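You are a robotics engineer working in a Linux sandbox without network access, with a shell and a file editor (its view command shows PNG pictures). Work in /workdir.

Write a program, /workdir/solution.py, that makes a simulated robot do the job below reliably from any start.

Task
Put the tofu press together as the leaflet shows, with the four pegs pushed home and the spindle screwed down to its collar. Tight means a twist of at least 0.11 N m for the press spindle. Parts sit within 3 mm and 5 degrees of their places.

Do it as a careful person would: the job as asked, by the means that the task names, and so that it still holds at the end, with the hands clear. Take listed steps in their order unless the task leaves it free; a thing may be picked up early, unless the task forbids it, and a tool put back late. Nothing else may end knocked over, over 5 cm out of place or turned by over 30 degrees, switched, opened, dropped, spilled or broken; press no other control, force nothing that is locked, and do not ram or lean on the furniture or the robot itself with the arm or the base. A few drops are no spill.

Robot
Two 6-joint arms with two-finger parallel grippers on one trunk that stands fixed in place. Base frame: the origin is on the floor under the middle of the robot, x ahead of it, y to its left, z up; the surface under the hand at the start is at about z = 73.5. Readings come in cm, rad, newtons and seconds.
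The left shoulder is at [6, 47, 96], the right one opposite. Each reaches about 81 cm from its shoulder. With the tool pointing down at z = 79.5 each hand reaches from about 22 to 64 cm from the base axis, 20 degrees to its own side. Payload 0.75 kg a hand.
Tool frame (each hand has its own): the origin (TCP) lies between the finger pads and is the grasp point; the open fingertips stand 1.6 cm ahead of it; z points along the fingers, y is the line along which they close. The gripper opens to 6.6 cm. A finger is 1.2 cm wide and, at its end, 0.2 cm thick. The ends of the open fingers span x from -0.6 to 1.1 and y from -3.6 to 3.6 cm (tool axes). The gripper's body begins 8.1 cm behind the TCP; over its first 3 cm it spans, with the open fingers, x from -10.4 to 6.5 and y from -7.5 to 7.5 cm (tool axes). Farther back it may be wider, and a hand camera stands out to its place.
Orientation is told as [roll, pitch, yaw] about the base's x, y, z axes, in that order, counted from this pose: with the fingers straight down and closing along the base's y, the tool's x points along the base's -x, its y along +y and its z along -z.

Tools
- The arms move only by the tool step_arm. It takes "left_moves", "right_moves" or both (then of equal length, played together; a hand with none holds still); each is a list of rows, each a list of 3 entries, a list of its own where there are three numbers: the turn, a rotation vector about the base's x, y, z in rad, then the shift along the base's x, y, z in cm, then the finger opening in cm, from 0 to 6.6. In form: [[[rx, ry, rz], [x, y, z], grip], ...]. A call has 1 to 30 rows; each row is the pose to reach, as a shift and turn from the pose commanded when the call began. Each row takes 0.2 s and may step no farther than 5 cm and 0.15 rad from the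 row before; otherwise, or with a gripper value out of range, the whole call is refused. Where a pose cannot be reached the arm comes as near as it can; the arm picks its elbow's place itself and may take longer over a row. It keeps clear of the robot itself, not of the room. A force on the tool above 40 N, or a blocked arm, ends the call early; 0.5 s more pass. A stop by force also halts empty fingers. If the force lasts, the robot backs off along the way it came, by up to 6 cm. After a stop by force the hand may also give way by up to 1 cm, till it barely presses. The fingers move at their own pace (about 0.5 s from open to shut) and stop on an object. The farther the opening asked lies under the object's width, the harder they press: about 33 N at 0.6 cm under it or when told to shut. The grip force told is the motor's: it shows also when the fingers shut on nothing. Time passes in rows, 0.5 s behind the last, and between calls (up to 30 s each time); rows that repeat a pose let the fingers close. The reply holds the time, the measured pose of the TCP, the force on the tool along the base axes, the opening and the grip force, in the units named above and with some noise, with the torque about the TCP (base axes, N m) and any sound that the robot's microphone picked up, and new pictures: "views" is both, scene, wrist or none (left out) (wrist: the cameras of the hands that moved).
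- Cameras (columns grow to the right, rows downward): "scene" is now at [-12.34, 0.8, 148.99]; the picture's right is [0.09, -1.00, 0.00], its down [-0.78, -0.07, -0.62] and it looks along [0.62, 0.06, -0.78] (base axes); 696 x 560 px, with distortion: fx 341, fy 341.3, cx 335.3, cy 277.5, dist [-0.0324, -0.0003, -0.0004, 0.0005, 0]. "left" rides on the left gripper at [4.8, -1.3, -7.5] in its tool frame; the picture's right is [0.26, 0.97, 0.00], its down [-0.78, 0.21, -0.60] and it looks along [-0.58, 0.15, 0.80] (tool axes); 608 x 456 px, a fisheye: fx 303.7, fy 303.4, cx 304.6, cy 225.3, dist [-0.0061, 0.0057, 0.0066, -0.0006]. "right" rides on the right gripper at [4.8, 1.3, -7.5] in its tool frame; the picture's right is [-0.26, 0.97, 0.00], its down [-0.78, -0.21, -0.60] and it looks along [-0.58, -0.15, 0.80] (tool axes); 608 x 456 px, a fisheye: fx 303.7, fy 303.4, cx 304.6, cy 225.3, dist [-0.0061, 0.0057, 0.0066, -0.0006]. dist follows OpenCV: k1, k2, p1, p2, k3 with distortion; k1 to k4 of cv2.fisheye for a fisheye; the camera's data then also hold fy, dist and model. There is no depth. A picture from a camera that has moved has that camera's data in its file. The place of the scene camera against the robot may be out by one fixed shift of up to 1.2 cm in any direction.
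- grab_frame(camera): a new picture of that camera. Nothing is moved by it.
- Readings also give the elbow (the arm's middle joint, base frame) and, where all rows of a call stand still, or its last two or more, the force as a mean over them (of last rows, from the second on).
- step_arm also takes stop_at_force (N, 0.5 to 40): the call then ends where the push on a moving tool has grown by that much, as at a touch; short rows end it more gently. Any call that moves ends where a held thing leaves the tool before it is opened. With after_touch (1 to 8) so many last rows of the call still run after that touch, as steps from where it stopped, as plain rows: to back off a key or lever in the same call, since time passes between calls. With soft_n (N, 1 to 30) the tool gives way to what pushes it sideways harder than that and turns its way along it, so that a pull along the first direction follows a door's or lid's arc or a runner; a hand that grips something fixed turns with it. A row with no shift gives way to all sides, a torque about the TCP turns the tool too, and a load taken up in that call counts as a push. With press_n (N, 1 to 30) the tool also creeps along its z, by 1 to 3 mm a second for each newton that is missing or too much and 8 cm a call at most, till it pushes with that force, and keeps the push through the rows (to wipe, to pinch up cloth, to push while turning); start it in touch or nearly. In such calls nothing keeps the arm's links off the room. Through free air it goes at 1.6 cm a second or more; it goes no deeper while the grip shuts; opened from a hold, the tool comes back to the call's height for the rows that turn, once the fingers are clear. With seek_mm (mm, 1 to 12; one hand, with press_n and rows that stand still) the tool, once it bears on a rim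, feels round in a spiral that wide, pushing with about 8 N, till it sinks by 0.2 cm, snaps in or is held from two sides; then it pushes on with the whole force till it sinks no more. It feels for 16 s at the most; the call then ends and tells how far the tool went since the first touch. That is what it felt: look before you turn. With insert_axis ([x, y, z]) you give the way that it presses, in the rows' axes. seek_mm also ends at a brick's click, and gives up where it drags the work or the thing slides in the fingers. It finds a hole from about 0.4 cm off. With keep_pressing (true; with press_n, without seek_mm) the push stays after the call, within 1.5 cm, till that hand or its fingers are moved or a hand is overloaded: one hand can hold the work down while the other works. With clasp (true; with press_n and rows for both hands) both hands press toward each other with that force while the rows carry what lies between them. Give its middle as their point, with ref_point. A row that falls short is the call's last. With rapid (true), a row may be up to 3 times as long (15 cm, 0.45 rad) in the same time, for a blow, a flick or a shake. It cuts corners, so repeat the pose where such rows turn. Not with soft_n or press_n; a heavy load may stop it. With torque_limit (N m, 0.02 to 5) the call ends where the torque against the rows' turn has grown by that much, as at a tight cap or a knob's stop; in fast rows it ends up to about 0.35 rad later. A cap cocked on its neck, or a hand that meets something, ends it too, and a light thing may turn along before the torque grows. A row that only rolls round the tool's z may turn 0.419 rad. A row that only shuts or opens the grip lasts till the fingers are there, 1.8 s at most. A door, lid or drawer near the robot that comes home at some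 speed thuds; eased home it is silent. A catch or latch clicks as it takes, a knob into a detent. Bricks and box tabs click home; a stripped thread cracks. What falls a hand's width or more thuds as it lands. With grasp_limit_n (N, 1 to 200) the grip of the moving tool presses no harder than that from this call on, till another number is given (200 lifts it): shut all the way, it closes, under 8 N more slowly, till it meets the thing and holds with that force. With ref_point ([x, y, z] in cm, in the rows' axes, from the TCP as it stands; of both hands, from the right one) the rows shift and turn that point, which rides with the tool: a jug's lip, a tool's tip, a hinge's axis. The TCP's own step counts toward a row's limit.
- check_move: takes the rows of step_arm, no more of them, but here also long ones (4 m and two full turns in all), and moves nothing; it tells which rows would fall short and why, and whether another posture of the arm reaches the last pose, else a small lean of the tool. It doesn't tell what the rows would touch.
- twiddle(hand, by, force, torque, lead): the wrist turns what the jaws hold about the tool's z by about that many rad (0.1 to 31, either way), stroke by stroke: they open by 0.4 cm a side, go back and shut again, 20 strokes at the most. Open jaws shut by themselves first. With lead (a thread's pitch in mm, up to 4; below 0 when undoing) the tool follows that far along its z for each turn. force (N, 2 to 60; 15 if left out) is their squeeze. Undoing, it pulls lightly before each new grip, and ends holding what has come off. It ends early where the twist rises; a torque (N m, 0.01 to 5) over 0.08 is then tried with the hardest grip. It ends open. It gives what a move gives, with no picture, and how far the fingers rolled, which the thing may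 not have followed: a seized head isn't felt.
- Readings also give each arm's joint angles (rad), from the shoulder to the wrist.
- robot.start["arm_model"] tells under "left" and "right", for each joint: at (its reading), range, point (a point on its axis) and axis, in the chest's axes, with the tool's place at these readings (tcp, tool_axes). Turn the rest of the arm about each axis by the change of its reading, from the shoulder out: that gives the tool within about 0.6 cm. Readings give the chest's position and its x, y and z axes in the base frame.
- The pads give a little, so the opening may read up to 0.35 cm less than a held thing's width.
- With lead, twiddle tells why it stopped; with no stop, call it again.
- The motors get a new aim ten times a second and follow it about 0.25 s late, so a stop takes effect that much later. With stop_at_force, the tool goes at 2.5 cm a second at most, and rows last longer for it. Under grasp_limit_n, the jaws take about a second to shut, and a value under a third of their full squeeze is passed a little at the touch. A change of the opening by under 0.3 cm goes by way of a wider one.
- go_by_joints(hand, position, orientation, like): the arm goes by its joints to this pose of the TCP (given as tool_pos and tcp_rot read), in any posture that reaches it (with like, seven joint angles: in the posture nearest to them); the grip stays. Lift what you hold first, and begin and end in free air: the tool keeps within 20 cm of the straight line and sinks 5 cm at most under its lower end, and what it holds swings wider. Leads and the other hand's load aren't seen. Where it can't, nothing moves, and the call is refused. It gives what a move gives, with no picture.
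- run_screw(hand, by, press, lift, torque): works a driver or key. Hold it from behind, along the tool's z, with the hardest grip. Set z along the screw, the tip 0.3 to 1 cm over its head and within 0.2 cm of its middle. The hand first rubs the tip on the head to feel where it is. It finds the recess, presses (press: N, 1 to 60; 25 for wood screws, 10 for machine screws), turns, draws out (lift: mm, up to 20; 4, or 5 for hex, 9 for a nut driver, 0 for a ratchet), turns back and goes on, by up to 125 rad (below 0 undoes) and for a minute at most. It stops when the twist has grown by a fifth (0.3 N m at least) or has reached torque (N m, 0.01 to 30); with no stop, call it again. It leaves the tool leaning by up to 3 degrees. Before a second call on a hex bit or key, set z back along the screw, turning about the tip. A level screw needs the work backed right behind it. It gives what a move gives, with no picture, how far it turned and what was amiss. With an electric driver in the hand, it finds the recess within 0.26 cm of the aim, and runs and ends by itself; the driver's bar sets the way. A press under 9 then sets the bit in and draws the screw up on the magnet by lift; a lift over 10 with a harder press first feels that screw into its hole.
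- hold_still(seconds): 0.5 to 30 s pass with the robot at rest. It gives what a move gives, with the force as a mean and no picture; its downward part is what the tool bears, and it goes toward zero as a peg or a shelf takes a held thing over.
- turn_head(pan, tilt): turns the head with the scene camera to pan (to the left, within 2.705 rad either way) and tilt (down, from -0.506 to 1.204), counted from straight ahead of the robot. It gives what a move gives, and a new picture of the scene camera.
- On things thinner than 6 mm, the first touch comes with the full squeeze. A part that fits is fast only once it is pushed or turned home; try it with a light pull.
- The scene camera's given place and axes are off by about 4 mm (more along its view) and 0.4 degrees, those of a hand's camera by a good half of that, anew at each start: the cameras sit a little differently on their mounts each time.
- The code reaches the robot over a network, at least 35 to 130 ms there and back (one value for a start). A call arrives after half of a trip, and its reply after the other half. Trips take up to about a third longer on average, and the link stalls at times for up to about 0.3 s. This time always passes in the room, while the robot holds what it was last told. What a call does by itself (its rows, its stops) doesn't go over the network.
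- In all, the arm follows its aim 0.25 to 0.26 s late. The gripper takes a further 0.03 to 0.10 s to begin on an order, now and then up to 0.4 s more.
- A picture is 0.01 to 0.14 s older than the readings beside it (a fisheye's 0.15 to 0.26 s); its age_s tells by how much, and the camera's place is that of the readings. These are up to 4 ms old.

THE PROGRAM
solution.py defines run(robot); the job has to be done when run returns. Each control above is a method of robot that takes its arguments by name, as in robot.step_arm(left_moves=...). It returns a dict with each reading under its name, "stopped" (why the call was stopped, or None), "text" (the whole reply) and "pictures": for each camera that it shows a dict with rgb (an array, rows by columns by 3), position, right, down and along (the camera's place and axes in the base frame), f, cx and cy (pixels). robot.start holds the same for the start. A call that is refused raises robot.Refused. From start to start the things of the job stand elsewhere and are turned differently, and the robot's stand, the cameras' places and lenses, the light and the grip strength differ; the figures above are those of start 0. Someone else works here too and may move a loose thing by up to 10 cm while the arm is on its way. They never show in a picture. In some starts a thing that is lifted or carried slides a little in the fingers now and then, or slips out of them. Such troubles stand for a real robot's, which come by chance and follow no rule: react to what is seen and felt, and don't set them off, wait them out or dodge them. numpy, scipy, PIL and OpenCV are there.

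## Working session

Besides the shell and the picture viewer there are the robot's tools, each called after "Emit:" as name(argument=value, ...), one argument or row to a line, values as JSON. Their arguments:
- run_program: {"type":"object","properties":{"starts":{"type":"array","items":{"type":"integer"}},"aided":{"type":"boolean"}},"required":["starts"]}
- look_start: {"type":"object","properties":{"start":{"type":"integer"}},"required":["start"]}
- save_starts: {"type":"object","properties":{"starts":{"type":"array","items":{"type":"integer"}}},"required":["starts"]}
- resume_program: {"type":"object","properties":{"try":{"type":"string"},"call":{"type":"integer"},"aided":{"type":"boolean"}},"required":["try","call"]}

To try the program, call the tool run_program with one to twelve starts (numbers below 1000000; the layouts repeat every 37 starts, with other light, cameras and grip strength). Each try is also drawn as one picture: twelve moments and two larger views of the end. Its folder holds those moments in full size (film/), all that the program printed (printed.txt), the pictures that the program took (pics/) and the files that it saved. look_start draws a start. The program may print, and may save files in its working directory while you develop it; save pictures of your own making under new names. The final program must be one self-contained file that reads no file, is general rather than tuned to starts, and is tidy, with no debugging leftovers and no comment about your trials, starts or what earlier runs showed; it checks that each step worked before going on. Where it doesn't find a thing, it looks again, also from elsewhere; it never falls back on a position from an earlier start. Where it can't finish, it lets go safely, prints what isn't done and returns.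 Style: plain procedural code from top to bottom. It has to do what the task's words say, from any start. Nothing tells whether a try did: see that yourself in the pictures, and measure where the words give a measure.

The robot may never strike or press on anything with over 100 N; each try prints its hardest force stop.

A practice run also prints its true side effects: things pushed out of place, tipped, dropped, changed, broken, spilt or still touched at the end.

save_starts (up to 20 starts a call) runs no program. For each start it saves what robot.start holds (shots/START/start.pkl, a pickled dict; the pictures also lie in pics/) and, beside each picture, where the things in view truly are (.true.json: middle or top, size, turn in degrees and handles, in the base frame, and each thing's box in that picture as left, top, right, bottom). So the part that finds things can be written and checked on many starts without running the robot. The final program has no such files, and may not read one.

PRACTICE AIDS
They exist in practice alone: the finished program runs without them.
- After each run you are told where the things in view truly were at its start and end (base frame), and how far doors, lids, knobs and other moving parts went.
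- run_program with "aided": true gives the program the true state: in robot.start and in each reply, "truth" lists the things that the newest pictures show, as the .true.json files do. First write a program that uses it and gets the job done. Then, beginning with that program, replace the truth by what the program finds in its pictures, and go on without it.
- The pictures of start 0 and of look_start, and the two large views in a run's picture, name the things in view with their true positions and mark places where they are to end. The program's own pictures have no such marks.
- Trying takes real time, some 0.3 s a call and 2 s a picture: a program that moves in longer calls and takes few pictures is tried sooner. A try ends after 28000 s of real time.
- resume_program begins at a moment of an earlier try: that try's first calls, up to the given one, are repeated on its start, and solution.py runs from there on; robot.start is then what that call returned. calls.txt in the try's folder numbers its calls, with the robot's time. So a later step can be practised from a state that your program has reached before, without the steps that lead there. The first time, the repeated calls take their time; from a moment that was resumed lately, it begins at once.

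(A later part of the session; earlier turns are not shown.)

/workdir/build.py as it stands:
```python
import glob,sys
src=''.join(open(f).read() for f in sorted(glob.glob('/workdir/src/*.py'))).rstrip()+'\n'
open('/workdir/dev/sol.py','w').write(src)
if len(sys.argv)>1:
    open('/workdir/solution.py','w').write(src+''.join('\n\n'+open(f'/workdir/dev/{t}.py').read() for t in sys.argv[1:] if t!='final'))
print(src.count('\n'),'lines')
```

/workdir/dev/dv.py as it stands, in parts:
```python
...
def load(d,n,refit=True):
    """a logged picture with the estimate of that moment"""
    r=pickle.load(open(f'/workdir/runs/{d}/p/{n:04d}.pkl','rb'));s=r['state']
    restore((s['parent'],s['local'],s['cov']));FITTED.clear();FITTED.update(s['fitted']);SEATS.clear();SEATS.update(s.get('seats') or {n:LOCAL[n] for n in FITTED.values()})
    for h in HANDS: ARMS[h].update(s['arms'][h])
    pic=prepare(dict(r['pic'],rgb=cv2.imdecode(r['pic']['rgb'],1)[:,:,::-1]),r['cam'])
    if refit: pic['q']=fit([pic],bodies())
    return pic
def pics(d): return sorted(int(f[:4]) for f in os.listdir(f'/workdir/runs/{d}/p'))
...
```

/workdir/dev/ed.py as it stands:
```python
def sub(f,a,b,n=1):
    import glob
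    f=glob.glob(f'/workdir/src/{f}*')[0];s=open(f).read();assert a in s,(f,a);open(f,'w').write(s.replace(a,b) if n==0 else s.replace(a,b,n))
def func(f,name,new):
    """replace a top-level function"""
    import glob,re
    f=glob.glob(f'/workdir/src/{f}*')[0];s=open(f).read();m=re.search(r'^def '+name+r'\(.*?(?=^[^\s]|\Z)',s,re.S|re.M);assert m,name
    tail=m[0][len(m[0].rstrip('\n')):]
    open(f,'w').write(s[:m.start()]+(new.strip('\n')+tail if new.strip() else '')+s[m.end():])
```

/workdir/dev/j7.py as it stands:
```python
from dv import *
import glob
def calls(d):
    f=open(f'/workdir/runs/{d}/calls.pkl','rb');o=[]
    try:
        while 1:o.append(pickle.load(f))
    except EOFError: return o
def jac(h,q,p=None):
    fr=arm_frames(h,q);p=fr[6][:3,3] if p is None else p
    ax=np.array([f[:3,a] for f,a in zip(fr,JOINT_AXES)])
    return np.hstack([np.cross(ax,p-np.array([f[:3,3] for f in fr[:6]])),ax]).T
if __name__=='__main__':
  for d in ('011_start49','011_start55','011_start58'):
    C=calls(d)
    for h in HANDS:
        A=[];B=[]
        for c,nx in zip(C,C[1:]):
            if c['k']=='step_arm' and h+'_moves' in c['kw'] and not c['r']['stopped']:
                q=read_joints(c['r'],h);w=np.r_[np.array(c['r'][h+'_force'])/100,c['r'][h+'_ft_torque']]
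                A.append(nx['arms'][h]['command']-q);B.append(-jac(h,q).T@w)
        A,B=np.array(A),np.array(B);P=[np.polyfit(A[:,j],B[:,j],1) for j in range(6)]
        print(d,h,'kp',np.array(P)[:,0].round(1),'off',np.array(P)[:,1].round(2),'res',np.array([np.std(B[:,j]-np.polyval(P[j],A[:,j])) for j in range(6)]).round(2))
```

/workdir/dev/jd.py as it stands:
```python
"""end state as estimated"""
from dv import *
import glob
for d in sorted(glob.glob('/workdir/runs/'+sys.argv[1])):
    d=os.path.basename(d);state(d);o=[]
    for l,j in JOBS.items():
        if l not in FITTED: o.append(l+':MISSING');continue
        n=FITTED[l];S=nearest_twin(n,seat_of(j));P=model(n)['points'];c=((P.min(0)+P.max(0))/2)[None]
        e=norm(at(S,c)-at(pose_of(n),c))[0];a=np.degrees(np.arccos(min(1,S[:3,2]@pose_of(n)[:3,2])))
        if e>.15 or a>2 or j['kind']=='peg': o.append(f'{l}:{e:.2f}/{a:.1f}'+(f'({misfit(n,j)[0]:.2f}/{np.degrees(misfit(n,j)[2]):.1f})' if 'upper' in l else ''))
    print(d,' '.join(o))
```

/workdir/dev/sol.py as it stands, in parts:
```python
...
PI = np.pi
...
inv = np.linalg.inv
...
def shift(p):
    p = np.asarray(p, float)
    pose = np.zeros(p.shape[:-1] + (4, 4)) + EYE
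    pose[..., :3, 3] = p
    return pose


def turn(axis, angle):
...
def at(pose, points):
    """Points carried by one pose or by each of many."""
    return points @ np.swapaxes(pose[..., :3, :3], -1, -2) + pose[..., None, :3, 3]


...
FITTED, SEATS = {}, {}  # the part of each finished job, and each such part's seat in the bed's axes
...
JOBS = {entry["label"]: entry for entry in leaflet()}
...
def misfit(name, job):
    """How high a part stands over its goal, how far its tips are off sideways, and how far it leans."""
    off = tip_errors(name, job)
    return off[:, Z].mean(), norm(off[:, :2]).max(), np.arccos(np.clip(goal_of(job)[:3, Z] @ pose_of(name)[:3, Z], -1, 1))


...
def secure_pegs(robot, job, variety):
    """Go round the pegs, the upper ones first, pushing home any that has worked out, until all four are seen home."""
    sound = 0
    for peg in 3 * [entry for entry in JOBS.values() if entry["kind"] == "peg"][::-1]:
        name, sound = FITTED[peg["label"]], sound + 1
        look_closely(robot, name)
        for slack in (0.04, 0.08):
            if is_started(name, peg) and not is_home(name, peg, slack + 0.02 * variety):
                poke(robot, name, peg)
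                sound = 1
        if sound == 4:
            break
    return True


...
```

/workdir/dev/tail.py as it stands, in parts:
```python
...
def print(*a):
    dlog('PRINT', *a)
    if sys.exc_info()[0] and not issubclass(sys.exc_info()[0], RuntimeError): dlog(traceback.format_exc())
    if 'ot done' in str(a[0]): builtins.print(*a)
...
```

View /workdir/runs/015_start62/film.png

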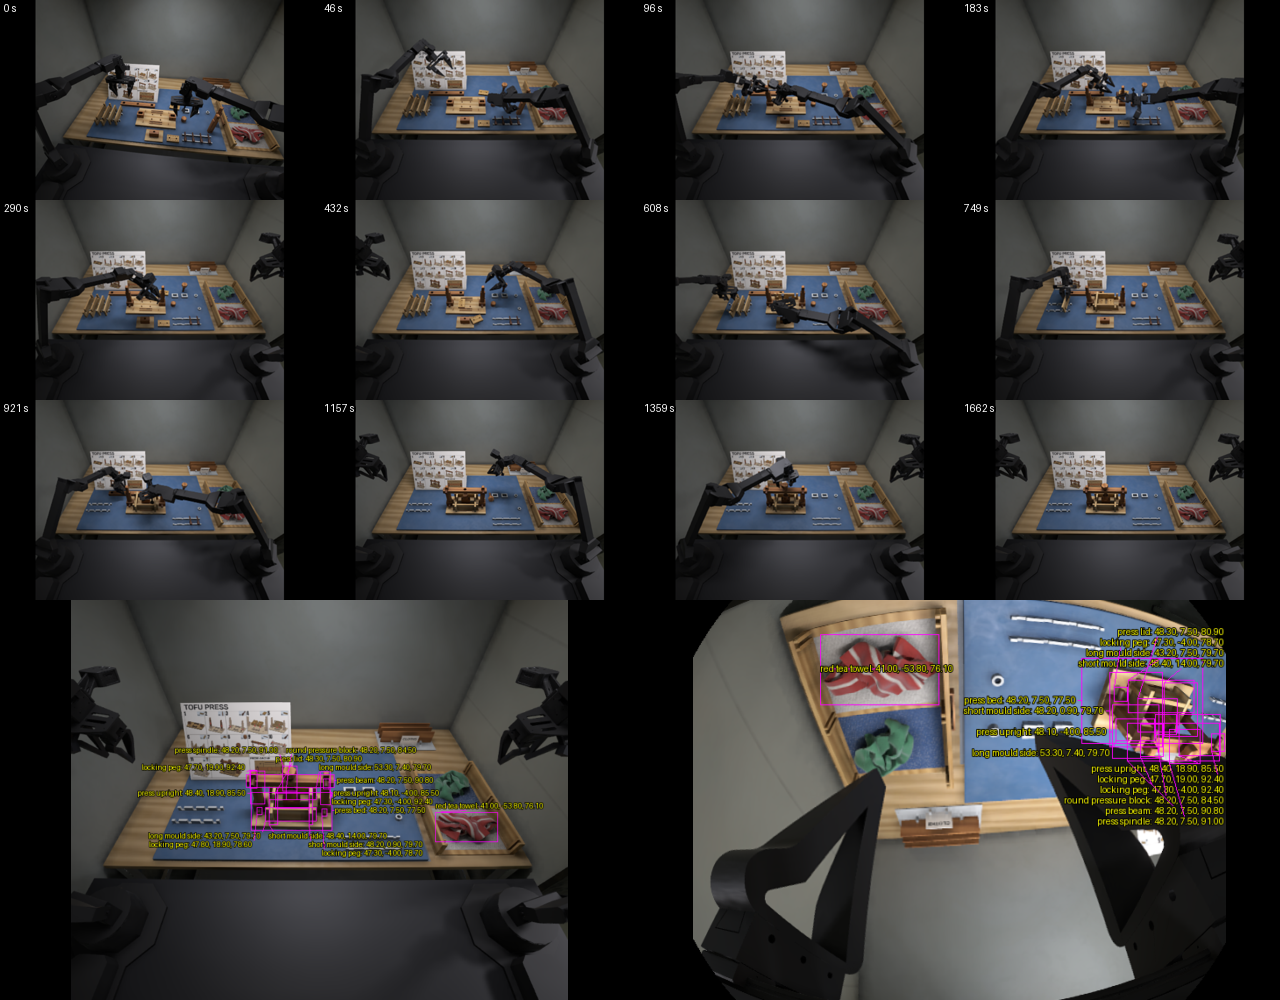

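```bash
cd /workdir/dev; cat q14.py; for s in 39 45 65; do echo == $s; python q14.py 015_start$s | tail -n 32 | cut -c1-150; done
```

```text
from j7 import *
for d in sys.argv[1:]:
  for d in sorted(os.path.basename(p) for p in glob.glob(f'/workdir/runs/{d}')):
    out={}
    for c in calls(d):
        T=c['r'].get('truth') or []
        b=[t for t in T if t['name']=='press bed']
        if not b or c['k']!='grab_frame' or min(c['arms'][h]['grip'] for h in HANDS)==0: continue
        B=shift(b[0]['centre'])@turn(Z,np.radians(b[0]['yaw']));fl=B[0,1]<0;B=B@turn(Z,PI*fl)
        for t in T:
            if t['name']=='locking peg':
                p=at(inv(B),np.array([t['centre']]))[0]
                if abs(abs(p[0])-11.5)<.5 and abs(p[1]+.7)<.25:
                    k=('U' if p[2]>8 else 'L')+('r' if p[0]>0 else 'l');r=np.radians(t.get('tilt',0));H=np.ptp(t.get('foot_top_z',[0,0]))
                    out.setdefault(k,[]).append((np.degrees(r),(t['yaw']-b[0]['yaw']+45)%90-45,np.degrees((H-1.6*(abs(np.cos(r))+abs(np.sin(r))))/6.8),t['centre'][2]))
    state(d)
    for k,v in out.items():
        l=dict(U='upper',L='lower')[k[0]]+dict(r=' right',l=' left')[k[1]]+' peg'
        print(d[-2:],k,len(v),'roll,yaw,droop,z',np.median(v,0).round(1),np.percentile(np.array(v)[:,2],[10,90]).round(1),'est',np.degrees((inv(bed_frame())@pose_of(FITTED[l]))[[0,2],2]).round(1) if l in FITTED else '')
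== 39
39 Ll 106 roll,yaw,droop,z [135.    0.    0.3  78.6] [0.3 2. ] est [-0.7  0.2]
39 Lr 102 roll,yaw,droop,z [135.   -2.    2.   78.7] [0.3 2. ] est [-0.9 -0.1]
39 Ul 33 roll,yaw,droop,z [164.   -1.    4.4  92.4] [3.5 4.4] est [ 2.4 -3.8]
39 Ur 54 roll,yaw,droop,z [135.   -6.    4.5  92.4] [3.7 4.5] est [-1.  -3.8]
== 45
45 Ll 122 roll,yaw,droop,z [165.    1.    2.   78.7] [0.3 2. ] est [-1.3 -0.7]
45 Lr 118 roll,yaw,droop,z [105.   -8.    2.   78.7] [0.3 2. ] est [ 0.1 -2.4]
45 Ul 50 roll,yaw,droop,z [135.   -4.    4.5  92.4] [3.7 4.5] est [ 0.8 -3.4]
45 Ur 67 roll,yaw,droop,z [75.  15.   4.6 92.4] [3.7 4.6] est [ 0.9 -4.2]
== 65
65 Ll 94 roll,yaw,droop,z [135.    0.    0.3  78.6] [0.3 2. ] est [ 1.6 -2.1]
65 Lr 90 roll,yaw,droop,z [105.    9.    2.   78.7] [0.3 2. ] est [1.8 0.7]
65 Ul 50 roll,yaw,droop,z [164.   -2.    3.5  92.4] [3.5 4.4] est [-0.  -4.7]
65 Ur 46 roll,yaw,droop,z [75.  12.   4.6 92.4] [3.7 4.6] est [-1.7 -4.2]
```

```bash
cd /workdir/dev; cat q13.py; for s in 39 45 65; do echo == $s; python q13.py 015_start$s | tail -n 26 | cut -c1-150; done
```

```text
from j7 import *
for d in sys.argv[1:]:
  for d in sorted(os.path.basename(p) for p in glob.glob(f'/workdir/runs/{d}')):
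    last={};out={}
    for c in calls(d):
        T=c['r'].get('truth') or []
        T=T['things'] if isinstance(T,dict) else T
        b=[t for t in T if t['name']=='press bed']
        if not b: continue
        B=shift(b[0]['centre'])@turn(Z,np.radians(b[0]['yaw']));fl=B[0,1]<0;B=B@turn(Z,PI*fl)
        for t in T:
            if t['name']=='locking peg':
                p=at(inv(B),np.array([t['centre']]))[0]
                if abs(abs(p[0])-11.5)<.5 and abs(p[1]+1)<.7:
                    k=('U' if p[2]>8 else 'L')+('r' if p[0]>0 else 'l');v=(round(-.6-p[1],1),round((t['yaw']-b[0]['yaw']+45)%90-45),t.get('tilt'))
                    if k not in last or abs(v[0]-last[k][0])>.15 or abs(v[1]-last[k][1])>1: out.setdefault(k,[]).append(f"{c['n']}:{v[0]:.1f}/{v[1]}");last[k]=v;ex=t
    for k,v in out.items(): print(d[-2:],k,' '.join(v)[:420])
print(ex)
== 39
39 Ll 190:1.0/1 194:0.1/1 813:0.1/-1 908:0.2/-3 1156:0.0/-1 1183:0.0/-3
39 Lr 268:0.6/0 272:0.0/0 829:0.1/-2
39 Ul 825:0.4/1 829:-0.3/1 833:0.1/-1 900:0.1/1 908:0.0/3 916:0.2/1 985:0.4/-1 1004:0.4/1 1022:0.6/2 1039:0.6/-3 1040:0.4/-3 1041:0.6/-3 1051:0.6/-1 1
39 Ur 904:0.6/0 908:-0.3/0 916:0.1/-3 960:0.0/-5 979:0.3/-4 1052:0.4/-6 1058:0.2/-6 1072:0.3/-8 1088:0.3/-5 1112:-0.2/-6 1113:0.1/-5 1130:-0.2/-4 1131
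{'name': 'locking peg', 'centre': [47.3, -9.0, 92.4], 'size': [1.6, 6.8, 1.6], 'yaw': 84.0, 'tilt': 135, 'foot_top_z': [91.0, 93.8]}
== 45
45 Ll 190:0.3/0 194:0.0/0 884:0.2/1
45 Lr 255:0.7/1 259:0.0/1 683:0.0/-3 684:0.0/0 691:0.0/-3 695:0.0/-5 699:0.0/0 741:0.0/-2 744:0.0/0 769:0.0/-7 770:0.0/-2 777:0.0/0 856:0.0/-8 868:0.0
45 Ul 785:0.8/0 789:-0.1/-1 797:0.0/-4 856:-0.2/-2 860:0.0/-3 868:-0.2/-2 880:0.0/-2 896:0.1/-5 944:-0.1/-3 948:0.1/-3 964:-0.1/-2 965:0.2/-3 1019:0.4
45 Ur 872:0.6/13 876:0.4/14 880:0.2/14 888:0.0/15 892:-0.2/14 896:0.2/15 910:-0.2/12 911:0.0/15 944:-0.2/13 948:0.0/16 976:0.2/17 977:-0.0/15 989:0.0/
{'name': 'locking peg', 'centre': [47.0, 13.8, 92.4], 'size': [1.6, 6.8, 1.6], 'yaw': 88.0, 'tilt': 134, 'foot_top_z': [91.0, 93.8]}
== 65
65 Ll 156:1.1/0 160:0.1/0 164:-0.1/-1 703:0.0/1 948:0.1/3
65 Lr 230:1.0/2 234:0.2/3 238:0.1/0 646:0.1/3 649:0.1/1 770:0.1/3 774:0.2/9
65 Ul 714:0.6/-1 718:-0.1/0 722:0.0/-2 849:0.2/-2 853:0.0/-1 855:0.2/-1 866:-0.1/-1 867:0.2/-2 916:0.0/-2 955:-0.2/-1 956:0.1/-1
65 Ur 774:0.9/4 778:0.0/1 782:0.1/15 821:0.0/13 825:0.1/15 847:0.2/13 848:0.3/15 853:0.1/13 854:0.3/15 861:0.2/13 884:0.2/11 890:0.3/13 895:0.2/11 915
{'name': 'locking peg', 'centre': [47.2, -8.1, 92.4], 'size': [1.6, 6.8, 1.6], 'yaw': -77.0, 'tilt': 75, 'foot_top_z': [91.2, 93.6]}
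```

```bash
cd /workdir/dev; cat > q15.py <<'E'
"""peg depth (truth) through the securing steps"""
from j7 import *
for d in sorted(os.path.basename(p) for p in glob.glob(f'/workdir/runs/{sys.argv[1]}')):
    L=open(f'/workdir/runs/{d}/log.txt').read().split('\n');ev={}
    for l in L:
        if 'JOB secure' in l or 'JOB tighten' in l or 'JOB withdraw' in l: ev[int(l.split()[0])]=l.split()[3][:6]
        if 'poke.travel' in l: ev[int(l.split()[0])]='poke '+l.split()[3]
    cur={};print('==',d)
    for c in calls(d):
        T=c['r'].get('truth') or []
        b=[t for t in T if t['name']=='press bed']
        if b:
            B=shift(b[0]['centre'])@turn(Z,np.radians(b[0]['yaw']));fl=B[0,1]<0;B=B@turn(Z,PI*fl)
            for t in T:
                p=at(inv(B),np.array([t['centre']]))[0]
                if t['name']=='locking peg' and abs(abs(p[0])-11.5)<.5: cur[('U' if p[2]>8 else 'L')+('r' if p[0]>0 else 'l')]=-.6-p[1]
                if t['name']=='press beam': cur['beam']=-p[1];cur['byaw']=(t['yaw']-b[0]['yaw']+45)%90-45
        if c['n'] in ev:
            n=max(m for m in pics(d) if m<=c['n']);load(d,n)
            print(c['n'],f"{ev[c['n']]:7s}",' '.join(f'{k}:{v:.2f}' for k,v in sorted(cur.items())),' est',' '.join('%.2f'%misfit(FITTED[l],JOBS[l])[0] for l in JOBS if 'peg' in l and l in FITTED))
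E
python q15.py '015*'
```

```text
== 015_start39
968 tighte  Ll:0.20 Lr:0.10 Ul:0.20 Ur:0.10 beam:-0.00 byaw:0.00  est 0.13 0.06 0.12 0.04
1100 secure  Ll:0.20 Lr:0.20 Ul:0.90 Ur:0.20 beam:-0.00 byaw:0.00  est 0.12 0.10 0.14 0.31
1105 poke r  Ll:0.20 Lr:0.20 Ul:0.90 Ur:0.20 beam:-0.00 byaw:0.00  est 0.12 0.10 0.12 0.29
1123 poke l  Ll:0.20 Lr:0.20 Ul:0.90 Ur:0.10 beam:0.10 byaw:0.00  est 0.14 0.10 0.84 0.09
1149 poke l  Ll:0.10 Lr:0.20 Ul:0.00 Ur:0.10 beam:-0.00 byaw:0.00  est 0.22 0.13 0.01 0.11
1172 tighte  Ll:0.00 Lr:0.20 Ul:0.00 Ur:0.10 beam:-0.00 byaw:0.00  est 0.04 0.13 0.04 0.12
1210 secure  Ll:0.00 Lr:0.20 Ul:0.10 Ur:0.20 beam:-0.00 byaw:0.00  est 0.05 0.12 0.08 0.11
1223 withdr  Ll:0.00 Lr:0.20 Ul:0.10 Ur:0.20 beam:-0.00 byaw:0.00  est 0.09 0.16 0.13 0.21
== 015_start45
802 poke l  Ll:0.10 Lr:0.00 Ul:0.00 beam:-0.00 byaw:0.00  est 0.09 0.06
903 poke r  Ll:0.20 Lr:0.00 Ul:0.10 Ur:0.20 beam:-0.00 byaw:0.00  est 0.16 0.09 0.07
952 tighte  Ll:0.20 Lr:0.00 Ul:0.10 Ur:0.00 beam:-0.10 byaw:0.00  est 0.17 0.12 0.06 0.15
1083 secure  Ll:0.20 Lr:0.10 Ul:0.40 Ur:0.00 beam:-0.10 byaw:0.00  est 0.18 0.12 0.08 0.15
1087 poke r  Ll:0.20 Lr:0.10 Ul:0.40 Ur:0.00 beam:-0.10 byaw:0.00  est 0.22 0.12 0.05 0.16
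1105 poke l  Ll:0.20 Lr:0.10 Ul:0.40 Ur:0.00 beam:-0.00 byaw:0.00  est 0.21 0.13 0.11 0.15
1126 poke l  Ll:0.20 Lr:0.10 Ul:0.10 Ur:0.00 beam:-0.00 byaw:0.00  est 0.18 0.12 0.03 0.09
1148 tighte  Ll:0.10 Lr:0.10 Ul:0.10 Ur:0.00 beam:-0.00 byaw:0.00  est 0.03 0.16 0.07 0.06
1203 secure  Ll:0.20 Lr:0.10 Ul:0.40 Ur:0.00 beam:0.00 byaw:0.00  est 0.04 0.15 0.11 0.15
1207 poke r  Ll:0.20 Lr:0.10 Ul:0.40 Ur:0.00 beam:0.00 byaw:0.00  est 0.05 0.15 0.09 0.18
1224 poke l  Ll:0.20 Lr:0.10 Ul:0.40 Ur:0.00 beam:0.00 byaw:0.00  est 0.07 0.17 0.23 0.11
1246 withdr  Ll:0.20 Lr:0.10 Ul:0.10 Ur:0.00 beam:0.00 byaw:0.00  est 0.15 0.17 0.09 0.11
== 015_start61
811 poke r  Ll:0.10 Lr:0.20 Ul:0.10 Ur:0.20 beam:0.10 byaw:0.00  est 0.12 0.09 0.05
861 tighte  Ll:0.10 Lr:0.20 Ul:0.10 Ur:0.20 beam:-0.00 byaw:0.00  est 0.12 0.07 0.05 0.10
987 secure  Ll:0.20 Lr:0.20 Ul:0.50 Ur:0.20 beam:-0.00 byaw:0.00  est 0.12 0.08 0.06 0.17
992 poke r  Ll:0.20 Lr:0.20 Ul:0.50 Ur:0.20 beam:-0.00 byaw:0.00  est 0.13 0.08 0.07 0.21
1009 poke l  Ll:0.20 Lr:0.20 Ul:0.50 Ur:0.20 beam:-0.00 byaw:0.00  est 0.15 0.08 0.48 0.10
1031 tighte  Ll:0.20 Lr:0.20 Ul:0.00 Ur:0.20 beam:-0.00 byaw:0.00  est 0.16 0.10 0.05 0.09
1080 secure  Ll:0.20 Lr:0.20 Ul:0.20 Ur:0.20 beam:-0.00 byaw:0.00  est 0.17 0.09 0.13 0.15
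1089 poke l  Ll:0.20 Lr:0.20 Ul:0.20 Ur:0.20 beam:-0.00 byaw:0.00  est 0.19 0.10 0.23 0.12
1111 poke l  Ll:0.20 Lr:0.20 Ul:0.10 Ur:0.20 beam:-0.00 byaw:0.00  est 0.20 0.11 0.02 0.14
1129 poke r  Ll:0.00 Lr:0.20 Ul:0.10 Ur:0.20 beam:-0.00 byaw:0.00  est 0.08 0.11 0.02 0.18
1151 withdr  Ll:0.00 Lr:0.20 Ul:0.10 Ur:0.20 beam:0.10 byaw:0.00  est 0.01 0.12 0.07 0.12
== 015_start62
1006 tighte  Ll:0.00 Lr:0.20 Ul:0.10 Ur:0.30 beam:-0.00 byaw:0.00  est 0.02 0.04 0.15 0.16
1080 secure  Ll:0.00 Lr:0.20 Ul:0.30 Ur:0.50 beam:-0.00 byaw:-1.00  est 0.02 0.08 0.26 0.49
1084 poke l  Ll:0.00 Lr:0.20 Ul:0.30 Ur:0.50 beam:-0.00 byaw:-1.00  est 0.02 0.09 0.26 0.48
1099 poke l  Ll:0.00 Lr:0.20 Ul:0.30 Ur:0.20 beam:-0.00 byaw:-1.00  est 0.04 0.10 0.43 0.11
1121 tighte  Ll:0.00 Lr:0.20 Ul:-0.10 Ur:0.20 beam:-0.00 byaw:-1.00  est 0.09 0.10 0.01 0.08
1160 secure  Ll:0.00 Lr:0.20 Ul:0.10 Ur:0.20 beam:-0.00 byaw:0.00  est 0.07 0.10 0.25 0.14
1168 poke l  Ll:0.00 Lr:0.20 Ul:0.10 Ur:0.20 beam:-0.00 byaw:0.00  est 0.07 0.11 0.19 0.16
1190 poke l  Ll:0.00 Lr:0.20 Ul:-0.10 Ur:0.20 beam:-0.00 byaw:-1.00  est 0.11 0.10 0.06 0.16
1214 withdr  Ll:-0.00 Lr:0.10 Ul:0.10 Ur:0.10 beam:-0.00 byaw:0.00  est 0.04 0.10 0.06 0.14
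== 015_start64
1061 tighte  Ll:-0.00 Lr:0.30 Ul:0.00 Ur:0.30 beam:0.00 byaw:0.00  est 0.13 0.18 0.11 0.10
1133 secure  Ll:-0.00 Lr:0.30 Ul:0.10 Ur:0.40 beam:0.00 byaw:-1.00  est 0.12 0.13 0.13 0.33
1138 poke r  Ll:-0.00 Lr:0.30 Ul:0.10 Ur:0.40 beam:0.00 byaw:-1.00  est 0.12 0.15 0.13 0.37
1155 poke l  Ll:-0.00 Lr:0.30 Ul:0.10 Ur:0.20 beam:0.00 byaw:-1.00  est 0.13 0.17 0.22 0.18
1172 poke r  Ll:-0.00 Lr:0.30 Ul:-0.10 Ur:0.20 beam:0.00 byaw:-1.00  est 0.13 0.23 0.05 0.16
1193 tighte  Ll:-0.00 Lr:0.10 Ul:-0.10 Ur:0.20 beam:0.00 byaw:-1.00  est 0.15 0.03 0.05 0.01
1231 secure  Ll:0.10 Lr:0.10 Ul:0.10 Ur:0.30 beam:-0.00 byaw:0.00  est 0.15 0.03 0.29 0.26
1235 poke l  Ll:0.10 Lr:0.10 Ul:0.10 Ur:0.30 beam:-0.00 byaw:0.00  est 0.15 0.03 0.30 0.25
1251 poke l  Ll:0.10 Lr:0.10 Ul:0.10 Ur:0.10 beam:-0.00 byaw:0.00  est 0.17 0.02 0.17 0.10
1272 poke l  Ll:0.10 Lr:0.10 Ul:-0.10 Ur:0.10 beam:-0.00 byaw:0.00  est 0.22 0.05 0.03 0.13
1292 withdr  Ll:-0.10 Lr:0.10 Ul:-0.10 Ur:0.10 beam:-0.00 byaw:0.00  est 0.02 0.03 0.04 0.09
== 015_start65
829 tighte  Ll:0.00 Lr:0.20 Ul:0.00 Ur:0.10 beam:-0.00 byaw:0.00  est 0.02 0.04 0.07 0.09
901 secure  Ll:0.10 Lr:0.20 Ul:0.30 Ur:0.20 beam:-0.00 byaw:0.00  est 0.03 0.03 0.07 0.16
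908 poke l  Ll:0.10 Lr:0.20 Ul:0.30 Ur:0.20 beam:-0.00 byaw:0.00  est 0.04 0.04 0.16 0.17
930 tighte  Ll:0.10 Lr:0.20 Ul:0.00 Ur:0.20 beam:-0.00 byaw:0.00  est 0.10 0.08 0.03 0.16
966 secure  Ll:0.10 Lr:0.20 Ul:0.20 Ur:0.20 beam:-0.00 byaw:0.00  est 0.09 0.08 0.11 0.21
974 poke l  Ll:0.10 Lr:0.20 Ul:0.20 Ur:0.20 beam:-0.00 byaw:0.00  est 0.09 0.07 0.19 0.16
996 poke r  Ll:0.10 Lr:0.20 Ul:0.00 Ur:0.20 beam:-0.00 byaw:0.00  est 0.15 0.09 0.02 0.16
1018 withdr  Ll:0.10 Lr:0.20 Ul:0.00 Ur:0.20 beam:-0.00 byaw:0.00  est 0.16 0.08 -0.05 0.07
```

```bash
cd /workdir/dev; cat > e_tmp.py <<'E'
from ed import *
sub('70','for slack in (0.04, 0.08):','for slack in (0.025, 0.08):')
E
python e_tmp.py; cd ..; python build.py tail cap; cp -r src old/src_015
```

```text
2386 lines
```

Emit:
run_program(
  starts=[79,92,93,95,100,110,96,74],
  aided=true,
)

```text
start 79: the program ran to its end; ended at 1680 s after 1239 calls; force stops 0; side effects: none; picture: runs/016_start79/film.png
truly, at the start (base frame, cm): press bed middle [50.6, -2.0, 77.5], turned 95.0 degrees; long mould side middle [46.0, 43.5, 78.0], turned 0.0 degrees; short mould side middle [46.0, 34.5, 78.0], turned 0.0 degrees; drain slat middle [67.0, -12.5, 75.5], turned 128.0 degrees; press upright middle [48.9, -20.3, 83.5], turned -62.0 degrees; long mould side middle [46.0, 39.0, 78.0], turned 0.0 degrees; short mould side middle [46.0, 30.0, 78.0], turned 0.0 degrees; drain slat middle [37.0, -39.4, 75.5], turned 75.0 degrees; press upright middle [63.5, -33.1, 83.5], turned -33.0 degrees; locking peg middle [34.7, -17.5, 76.4], turned -90.0 degrees; locking peg middle [34.7, -22.5, 76.4], turned -90.0 degrees; locking peg middle [34.7, -27.5, 76.4], turned -90.0 degrees; locking peg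 middle [34.7, -32.5, 76.4], turned -90.0 degrees; press lid middle [33.8, 2.5, 77.3], turned -90.0 degrees; round pressure block middle [44.2, -29.8, 76.7], turned 11.0 degrees; press beam middle [41.2, 18.8, 75.8], turned -169.0 degrees
truly, at the end (base frame, cm): press bed middle [49.5, -1.4, 77.5], turned 101.0 degrees; long mould side middle [54.5, -0.4, 79.7], turned 101.0 degrees; short mould side middle [48.3, 5.1, 79.7], turned -170.0 degrees; press upright middle [51.6, -12.7, 85.5], turned 101.0 degrees; long mould side middle [44.5, -2.3, 79.7], turned 101.0 degrees; short mould side middle [50.7, -7.8, 79.7], turned -170.0 degrees; press upright middle [47.3, 9.9, 85.5], turned -79.0 degrees; locking peg middle [50.9, -12.8, 78.7], turned -87.0 degrees; locking peg middle [51.0, -12.8, 92.4], turned 102.0 degrees; locking peg middle [46.7, 9.8, 92.4], turned 97.0 degrees; locking peg middle [46.7, 9.8, 78.7], turned 99.0 degrees; press lid middle [49.4, -1.3, 80.9], turned -80.0 degrees; round pressure block middle [49.4, -1.4, 84.5], turned 163.0 degrees; press beam middle [49.5, -1.4, 90.8], turned -79.0 degrees; press spindle middle [49.5, -1.4, 91.0], turned 133.0 degrees

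start 92: the program ran to its end; ended at 1744 s after 1318 calls; force stops 0; side effects: none; picture: runs/016_start92/film.png
truly, at the start (base frame, cm): press bed middle [53.0, 7.5, 77.5], turned -90.0 degrees; long mould side middle [51.0, 48.5, 78.0], turned 0.0 degrees; short mould side middle [51.0, 39.5, 78.0], turned 0.0 degrees; drain slat middle [39.4, -2.8, 75.5], turned 98.0 degrees; press upright middle [41.4, -35.6, 83.5], turned -162.0 degrees; long mould side middle [51.0, 44.0, 78.0], turned 0.0 degrees; short mould side middle [51.0, 35.0, 78.0], turned 0.0 degrees; drain slat middle [70.1, -18.5, 75.5], turned -74.0 degrees; press upright middle [67.4, -11.7, 83.5], turned 12.0 degrees; locking peg middle [39.7, -12.5, 76.4], turned -90.0 degrees; locking peg middle [39.7, -17.5, 76.4], turned -90.0 degrees; locking peg middle [39.7, -22.5, 76.4], turned -90.0 degrees; locking peg middle [39.7, -27.5, 76.4], turned -90.0 degrees; press lid middle [38.8, 7.5, 77.3], turned -90.0 degrees; round pressure block middle [54.0, -31.6, 76.7], turned -26.0 degrees; press beam middle [36.5, 32.6, 75.8], turned 80.0 degrees
truly, at the end (base frame, cm): press bed middle [53.2, 7.5, 77.5], turned -91.0 degrees; long mould side middle [58.3, 7.5, 79.7], turned 90.0 degrees; short mould side middle [53.2, 14.1, 79.7], turned 180.0 degrees; press upright middle [53.3, 19.0, 85.5], turned 89.0 degrees; long mould side middle [48.1, 7.5, 79.7], turned -90.0 degrees; short mould side middle [53.2, 0.9, 79.7], turned 180.0 degrees; press upright middle [53.0, -4.0, 85.5], turned 89.0 degrees; locking peg middle [52.4, -3.9, 78.7], turned 81.0 degrees; locking peg middle [52.6, 19.1, 78.7], turned -100.0 degrees; locking peg middle [52.7, 19.0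, 92.4], turned 74.0 degrees; locking peg middle [52.4, -3.9, 92.4], turned 86.0 degrees; press lid middle [53.2, 7.6, 80.9], turned -91.0 degrees; round pressure block middle [53.3, 7.5, 84.5], turned 28.0 degrees; press beam middle [53.2, 7.6, 90.8], turned -91.0 degrees; press spindle middle [53.2, 7.6, 91.0], turned -118.0 degrees

start 93: the program ran to its end; ended at 1867 s after 1323 calls; force stops 0; side effects: none; picture: runs/016_start93/film.png
truly, at the start (base frame, cm): press bed middle [53.0, 2.5, 77.5], turned -90.0 degrees; long mould side middle [51.0, 43.5, 78.0], turned 0.0 degrees; short mould side middle [51.0, 34.5, 78.0], turned 0.0 degrees; drain slat middle [52.8, -31.8, 75.5], turned 39.0 degrees; press upright middle [52.9, -24.3, 83.5], turned -26.0 degrees; long mould side middle [51.0, 39.0, 78.0], turned 0.0 degrees; short mould side middle [51.0, 30.0, 78.0], turned 0.0 degrees; drain slat middle [38.3, -8.6, 75.5], turned 113.0 degrees; press upright middle [48.6, -15.3, 83.5], turned -100.0 degrees; locking peg middle [39.7, -17.5, 76.4], turned -90.0 degrees; locking peg middle [39.7, -22.5, 76.4], turned -90.0 degrees; locking peg middle [39.7, -27.5, 76.4], turned -90.0 degrees; locking peg middle [39.7, -32.5, 76.4], turned -90.0 degrees; press lid middle [38.2, 6.3, 77.3], turned 81.0 degrees; round pressure block middle [65.0, -7.6, 76.7], turned 13.0 degrees; press beam middle [51.0, 23.0, 75.8], turned 0.0 degrees
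truly, at the end (base frame, cm): press bed middle [51.3, 5.1, 77.5], turned -85.0 degrees; long mould side middle [56.3, 5.6, 79.7], turned 95.0 degrees; short mould side middle [51.8, -1.4, 79.7], turned -175.0 degrees; press upright middle [50.3, 16.5, 85.5], turned 95.0 degrees; long mould side middle [46.2, 4.7, 79.7], turned -85.0 degrees; short mould side middle [50.6, 11.7, 79.7], turned 5.0 degrees; press upright middle [52.2, -6.4, 85.5], turned -85.0 degrees; locking peg middle [51.6, -6.4, 78.7], turned 94.0 degrees; locking peg middle [51.5, -6.4, 92.4], turned 96.0 degrees; locking peg middle [49.6, 16.5, 92.4], turned 93.0 degrees; locking peg middle [49.6, 16.5, 78.7], turned 87.0 degrees; press lid middle [51.2, 5.1, 80.9], turned 95.0 degrees; round pressure block middle [51.2, 5.1, 84.5], turned -14.0 degrees; press beam middle [51.2, 5.1, 90.8], turned -85.0 degrees; press spindle middle [51.2, 5.1, 91.0], turned -177.0 degrees

start 95: the program ran to its end; ended at 1668 s after 1239 calls; force stops 0; side effects: none; picture: runs/016_start95/film.png
truly, at the start (base frame, cm): press bed middle [53.4, 5.7, 77.5], turned 89.0 degrees; long mould side middle [46.0, 43.5, 78.0], turned 0.0 degrees; short mould side middle [46.0, 34.5, 78.0], turned 0.0 degrees; drain slat middle [59.4, -13.4, 75.5], turned 106.0 degrees; press upright middle [42.3, -36.8, 83.5], turned 91.0 degrees; long mould side middle [46.0, 39.0, 78.0], turned 0.0 degrees; short mould side middle [46.0, 30.0, 78.0], turned 0.0 degrees; drain slat middle [45.0, -26.5, 75.5], turned -90.0 degrees; press upright middle [65.1, -39.7, 83.5], turned 102.0 degrees; locking peg middle [34.7, -17.5, 76.4], turned -90.0 degrees; locking peg middle [34.7, -22.5, 76.4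], turned -90.0 degrees; locking peg middle [34.7, -27.5, 76.4], turned -90.0 degrees; locking peg middle [34.7, -32.5, 76.4], turned -90.0 degrees; press lid middle [46.2, -15.7, 77.3], turned 10.0 degrees; round pressure block middle [52.1, -28.7, 76.7], turned -85.0 degrees; press beam middle [30.5, 27.5, 75.8], turned -89.0 degrees
truly, at the end (base frame, cm): press bed middle [51.2, 6.4, 77.5], turned 92.0 degrees; long mould side middle [46.2, 6.2, 79.7], turned -88.0 degrees; short mould side middle [51.1, 12.9, 79.7], turned -178.0 degrees; press upright middle [51.6, -5.1, 85.5], turned 92.0 degrees; long mould side middle [56.3, 6.5, 79.7], turned 92.0 degrees; short mould side middle [51.5, -0.3, 79.7], turned -178.0 degrees; press upright middle [50.8, 17.8, 85.5], turned -88.0 degrees; locking peg middle [50.2, 17.8, 78.6], turned -86.0 degrees; locking peg middle [50.9, -5.2, 92.4], turned 89.0 degrees; locking peg middle [50.1, 17.8, 92.4], turned 88.0 degrees; locking peg middle [50.9, -5.1, 78.7], turned 93.0 degrees; press lid middle [51.3, 6.4, 80.9], turned 92.0 degrees; round pressure block middle [51.3, 6.4, 84.5], turned -32.0 degrees; press beam middle [51.2, 6.3, 90.8], turned -88.0 degrees; press spindle middle [51.2, 6.3, 91.0], turned -177.0 degrees

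start 100: the program ran to its end; ended at 1387 s after 786 calls; force stops 1, the hardest at 40 N; side effects: none; picture: runs/016_start100/film.png
truly, at the start (base frame, cm): press bed middle [53.0, 2.5, 77.5], turned -90.0 degrees; long mould side middle [51.0, 43.5, 78.0], turned 0.0 degrees; short mould side middle [51.0, 34.5, 78.0], turned 0.0 degrees; drain slat middle [71.2, -35.4, 75.5], turned -6.0 degrees; press upright middle [64.4, -9.3, 83.5], turned 67.0 degrees; long mould side middle [51.0, 39.0, 78.0], turned 0.0 degrees; short mould side middle [51.0, 30.0, 78.0], turned 0.0 degrees; drain slat middle [55.6, -32.6, 75.5], turned 5.0 degrees; press upright middle [48.3, -26.7, 83.5], turned -158.0 degrees; locking peg middle [39.7, -17.5, 76.4], turned -90.0 degrees; locking peg middle [39.7, -22.5, 76.4], turned -90.0 degrees; locking peg middle [39.7, -27.5, 76.4], turned -90.0 degrees; locking peg middle [39.7, -32.5, 76.4], turned -90.0 degrees; press lid middle [38.8, 2.5, 77.3], turned -90.0 degrees; round pressure block middle [69.5, -25.5, 76.7], turned -49.0 degrees; press beam middle [51.0, 23.0, 75.8], turned 0.0 degrees
truly, at the end (base frame, cm): press bed middle [51.7, -3.0, 77.5], turned -94.0 degrees; long mould side middle [51.0, 43.5, 78.0], turned 0.0 degrees; short mould side middle [51.0, 34.5, 78.0], turned 0.0 degrees; drain slat middle [45.7, -35.6, 75.5], turned 150.0 degrees; press upright middle [52.5, 8.4, 85.5], turned 86.0 degrees; long mould side middle [51.0, 39.0, 78.0], turned 0.0 degrees; short mould side middle [51.0, 30.0, 78.0], turned 0.0 degrees; drain slat middle [55.6, -32.6, 75.5], turned 5.0 degrees; press upright middle [50.8, -14.5, 85.5], turned -94.0 degrees; locking peg middle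 [39.7, -17.4, 76.4], turned -92.0 degrees; locking peg middle [39.7, -22.4, 76.4], turned -92.0 degrees; locking peg middle [39.7, -27.4, 76.4], turned -92.0 degrees; locking peg middle [51.9, 8.4, 78.6], turned 86.0 degrees; press lid middle [38.8, 2.5, 77.3], turned -90.0 degrees; round pressure block middle [69.5, -25.5, 76.7], turned -49.0 degrees; press beam middle [51.0, 23.0, 75.8], turned 0.0 degrees
time.process_time() > 600: raise SystemError('time')
                                                     ^^^^^^^^^^^^^^^^^^^^^^^^^
SystemError: time

start 110: the program ran to its end; ended at 1749 s after 1268 calls; force stops 0; side effects: none; picture: runs/016_start110/film.png
truly, at the start (base frame, cm): press bed middle [53.0, 7.5, 77.5], turned -90.0 degrees; long mould side middle [51.0, 48.5, 78.0], turned 0.0 degrees; short mould side middle [51.0, 39.5, 78.0], turned 0.0 degrees; drain slat middle [53.7, -18.2, 75.5], turned 139.0 degrees; press upright middle [44.1, -31.5, 83.5], turned -123.0 degrees; long mould side middle [51.0, 44.0, 78.0], turned 0.0 degrees; short mould side middle [51.0, 35.0, 78.0], turned 0.0 degrees; drain slat middle [55.4, -31.4, 75.5], turned 26.0 degrees; press upright middle [67.7, -12.5, 83.5], turned -13.0 degrees; locking peg middle [39.7, -12.5, 76.4], turned -90.0 degrees; locking peg middle [39.7, -17.5, 76.4], turned -90.0 degrees; locking peg middle [39.7, -22.5, 76.4], turned -90.0 degrees; locking peg middle [39.7, -27.5, 76.4], turned -90.0 degrees; press lid middle [38.8, 7.5, 77.3], turned -90.0 degrees; round pressure block middle [35.8, -2.9, 76.7], turned -23.0 degrees; press beam middle [51.0, 28.0, 75.8], turned 0.0 degrees
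truly, at the end (base frame, cm): press bed middle [53.1, 7.5, 77.5], turned -90.0 degrees; long mould side middle [58.2, 7.5, 79.7], turned 90.0 degrees; short mould side middle [53.1, 14.0, 79.7], turned 180.0 degrees; press upright middle [53.1, 19.0, 85.5], turned 90.0 degrees; long mould side middle [48.1, 7.5, 79.7], turned -90.0 degrees; short mould side middle [53.2, 1.0, 79.7], turned 180.0 degrees; press upright middle [53.0, -4.0, 85.5], turned 90.0 degrees; locking peg middle [52.5, 19.0, 78.7], turned 92.0 degrees; locking peg middle [52.3, -4.0, 92.4], turned 89.0 degrees; locking peg middle [52.3, -4.1, 78.7], turned 91.0 degrees; locking peg middle [52.5, 18.9, 92.4], turned 76.0 degrees; press lid middle [53.1, 7.4, 80.9], turned -90.0 degrees; round pressure block middle [53.1, 7.5, 84.5], turned -33.0 degrees; press beam middle [53.1, 7.5, 90.8], turned -90.0 degrees; press spindle middle [53.1, 7.5, 91.0], turned -131.0 degrees

start 96: the program ran to its end; ended at 1752 s after 1287 calls; force stops 0; side effects: none; picture: runs/016_start96/film.png
truly, at the start (base frame, cm): press bed middle [48.0, 2.5, 77.5], turned -90.0 degrees; long mould side middle [46.0, 43.5, 78.0], turned 0.0 degrees; short mould side middle [46.0, 34.5, 78.0], turned 0.0 degrees; drain slat middle [45.0, -18.5, 75.5], turned -90.0 degrees; press upright middle [62.1, -34.7, 83.5], turned 90.0 degrees; long mould side middle [46.0, 39.0, 78.0], turned 0.0 degrees; short mould side middle [46.0, 30.0, 78.0], turned 0.0 degrees; drain slat middle [47.6, -28.4, 75.5], turned -161.0 degrees; press upright middle [62.3, -11.7, 83.5], turned -41.0 degrees; locking peg middle [34.7, -17.5, 76.4], turned -90.0 degrees; locking peg middle [34.7, -22.5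, 76.4], turned -90.0 degrees; locking peg middle [34.7, -27.5, 76.4], turned -90.0 degrees; locking peg middle [34.7, -32.5, 76.4], turned -90.0 degrees; press lid middle [33.8, 2.5, 77.3], turned -90.0 degrees; round pressure block middle [35.3, -40.9, 76.7], turned 115.0 degrees; press beam middle [46.0, 23.0, 75.8], turned 0.0 degrees
truly, at the end (base frame, cm): press bed middle [48.1, 2.5, 77.5], turned -90.0 degrees; long mould side middle [53.2, 2.4, 79.7], turned 90.0 degrees; short mould side middle [48.1, 9.0, 79.7], turned -180.0 degrees; press upright middle [48.0, 14.0, 85.5], turned 90.0 degrees; long mould side middle [43.0, 2.4, 79.7], turned -89.0 degrees; short mould side middle [48.2, -4.1, 79.7], turned 1.0 degrees; press upright middle [48.1, -9.0, 85.5], turned -90.0 degrees; locking peg middle [47.4, -9.0, 78.7], turned 90.0 degrees; locking peg middle [47.4, -9.0, 92.4], turned 76.0 degrees; locking peg middle [47.3, 14.0, 92.4], turned 91.0 degrees; locking peg middle [47.4, 13.9, 78.7], turned 92.0 degrees; press lid middle [48.2, 2.5, 80.9], turned -90.0 degrees; round pressure block middle [48.1, 2.4, 84.5], turned -65.0 degrees; press beam middle [48.1, 2.5, 90.8], turned 90.0 degrees; press spindle middle [48.1, 2.5, 91.0], turned -149.0 degrees

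start 74: the program ran to its end; ended at 1711 s after 1267 calls; force stops 0; side effects: none; picture: runs/016_start74/film.png
truly, at the start (base frame, cm): press bed middle [48.9, 5.1, 77.5], turned -84.0 degrees; long mould side middle [46.0, 43.5, 78.0], turned 0.0 degrees; short mould side middle [46.0, 34.5, 78.0], turned 0.0 degrees; drain slat middle [53.4, -40.0, 75.5], turned 100.0 degrees; press upright middle [60.9, -14.7, 83.5], turned 144.0 degrees; long mould side middle [46.0, 39.0, 78.0], turned 0.0 degrees; short mould side middle [46.0, 30.0, 78.0], turned 0.0 degrees; drain slat middle [49.1, -30.2, 75.5], turned 117.0 degrees; press upright middle [67.3, -19.9, 83.5], turned -73.0 degrees; locking peg middle [34.7, -17.5, 76.4], turned -90.0 degrees; locking peg middle [34.7, -22.5, 76.4], turned -90.0 degrees; locking peg middle [34.7, -27.5, 76.4], turned -90.0 degrees; locking peg middle [34.7, -32.5, 76.4], turned -90.0 degrees; press lid middle [33.8, 2.5, 77.3], turned -90.0 degrees; round pressure block middle [66.6, -26.7, 76.7], turned -118.0 degrees; press beam middle [46.0, 23.0, 75.8], turned 0.0 degrees
truly, at the end (base frame, cm): press bed middle [49.4, 5.3, 77.5], turned -86.0 degrees; long mould side middle [54.4, 5.6, 79.7], turned 94.0 degrees; short mould side middle [48.9, 11.7, 79.7], turned -176.0 degrees; press upright middle [48.5, 16.7, 85.5], turned -86.0 degrees; long mould side middle [44.3, 4.8, 79.7], turned -86.0 degrees; short mould side middle [49.9, -1.3, 79.7], turned 4.0 degrees; press upright middle [50.3, -6.2, 85.5], turned -86.0 degrees; locking peg middle [47.8, 16.7, 78.7], turned 94.0 degrees; locking peg middle [49.5, -6.2, 78.7], turned 93.0 degrees; locking peg middle [47.9,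 16.6, 92.4], turned 109.0 degrees; locking peg middle [49.5, -6.2, 92.4], turned 89.0 degrees; press lid middle [49.4, 5.1, 80.9], turned -85.0 degrees; round pressure block middle [49.4, 5.2, 84.5], turned -45.0 degrees; press beam middle [49.4, 5.3, 90.8], turned -86.0 degrees; press spindle middle [49.4, 5.3, 91.0], turned 121.0 degrees
```

```bash
cd /workdir/dev; python sm.py '016_start100' | cut -c1-1800; for d in ../runs/016*; do echo $d; grep -E 'PRINT|SLID|TEXT' $d/log.txt | grep -v -i 'torque\|twist' | cut -c1-170 | head -24; done; python jd.py '016*'
```

```text
== 016_start100

25 t42 dra making room: ! bed has moved SLIDbed
61 t118 fet slat 2: SLIDslat Gr20
110 t197 fit left upright: Gr60=5.98 ...0.4 S3.33 ~r3.26 P2.44 P0.76 P-0.03 =-0.04 
157 t255 fit right upright: Gr50=6.13 .....0.9 .0.5 S2.99 P2.12 P0.54 P0.02 =0.00 
204 t296 fit lower left peg: Gr0 Gl32=7.35 ...1.0 S4.30 ~r3.81 P2.83 P1.83 P0.90 P0.02 P0.01 =0.05 
276 t385 fit lower right peg: Gr0 Gr0 Gr10 Gr0 Gr0 Gr0 Gr0 Gr0 Gr0 Gr0 Gr0 Gr0 Gr0 Gr0 Gr10 Gr0 Gr30 Gr0 Gr0 Gr0 Gr20 Gr0 Gr0 Gr0 END 3 wall 2775 cpu 601
../runs/016_start100
  28   64.7 PRINT making room: the bed has moved
  61  117.9 SLID bed right [-0.05  0.01  0.   -0.   -0.   -0.1 ] [50.62 -2.89 74.7 ] 86.0
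  88  164.0 SLID slat 2 right [-4.61 -3.99 -0.    0.   -0.   -0.1 ] [ 66.28 -38.13  74.71] -6.0
 611 1040.2 TEXT stopped in row 1 (right hand): the force on the tool passed its limit at 40 N (the readings are from after the stop); the commanded pose is now the measu
../runs/016_start110
1268 1748.9 PRINT The press is put together.
../runs/016_start74
 934 1147.7 TEXT stopped in row 7 (left hand): the held thing left the tool; the commanded pose is now the measured one
 934 1147.7 PRINT upper left peg: the left arm was stopped: stopped in row 7 (left hand): the held thing left the tool; the commanded pose is now the measured one
1267 1710.7 PRINT The press is put together.
../runs/016_start79
  53   91.7 SLID bed left [ 1.14  0.9  -0.01  0.    0.    0.1 ] [49.26 -1.27 74.61] 101.0
1239 1680.3 PRINT The press is put together.
../runs/016_start92
 665  802.0 PRINT beam: the beam has moved
 842 1019.5 PRINT upper left peg: the left arm cannot reach
1318 1744.0 PRINT The press is put together.
../runs/016_start93
  54  104.2 SLID bed left [ 3.54  1.04 -0.01  0.    0.    0.1 ] [51.48  4.65 74.68] 94.0
 313  418.9 PRINT left slat: the slat has moved
1323 1866.6 PRINT The press is put together.
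../runs/016_start95
  53  100.1 SLID bed left [-0.04  3.5  -0.01  0.    0.   -0.  ] [51.18  6.66 74.76] 92.0
1239 1668.4 PRINT The press is put together.
../runs/016_start96
 730  915.9 PRINT beam: the beam has moved
1287 1751.6 PRINT The press is put together.
016_start100 lower left peg:0.15/0.8 lower right peg:MISSING left slat:MISSING right slat:MISSING far long side:MISSING near long side:MISSING left short side:MISSING right short side:MISSING lid:MISSING block:MISSING beam:MISSING upper left peg:MISSING upper right peg:MISSING spindle:MISSING
016_start110 lower left peg:0.07/4.7 lower right peg:0.11/1.4 upper left peg:0.17/4.2(0.09/4.2) upper right peg:0.19/4.3(0.12/4.3)
016_start74 lower left peg:0.08/0.6 lower right peg:0.12/2.8 far long side:0.16/0.3 lid:0.20/0.4 upper left peg:0.12/3.9(0.02/3.9) upper right peg:0.16/4.6(0.15/4.6)
016_start79 lower left peg:0.07/2.3 lower right peg:0.13/2.7 upper left peg:0.14/4.5(0.08/4.5) upper right peg:0.08/5.2(0.06/5.2)
016_start92 lower left peg:0.19/1.9 lower right peg:0.08/1.5 upper left peg:0.09/4.8(0.06/4.8) upper right peg:0.17/3.9(0.13/3.9)
016_start93 lower left peg:0.11/2.2 lower right peg:0.08/2.7 left short side:0.18/0.1 upper left peg:0.15/4.2(0.07/4.2) upper right peg:0.16/4.1(0.10/4.1)
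016_start95 lower left peg:0.14/3.7 lower right peg:0.07/3.0 right short side:0.16/0.1 upper left peg:0.16/4.2(0.11/4.2) upper right peg:0.10/4.6(0.10/4.6)
016_start96 lower left peg:0.07/2.1 lower right peg:0.14/2.2 lid:0.20/0.3 upper left peg:0.21/4.7(0.13/4.7) upper right peg:0.10/4.0(0.14/4.0)
```

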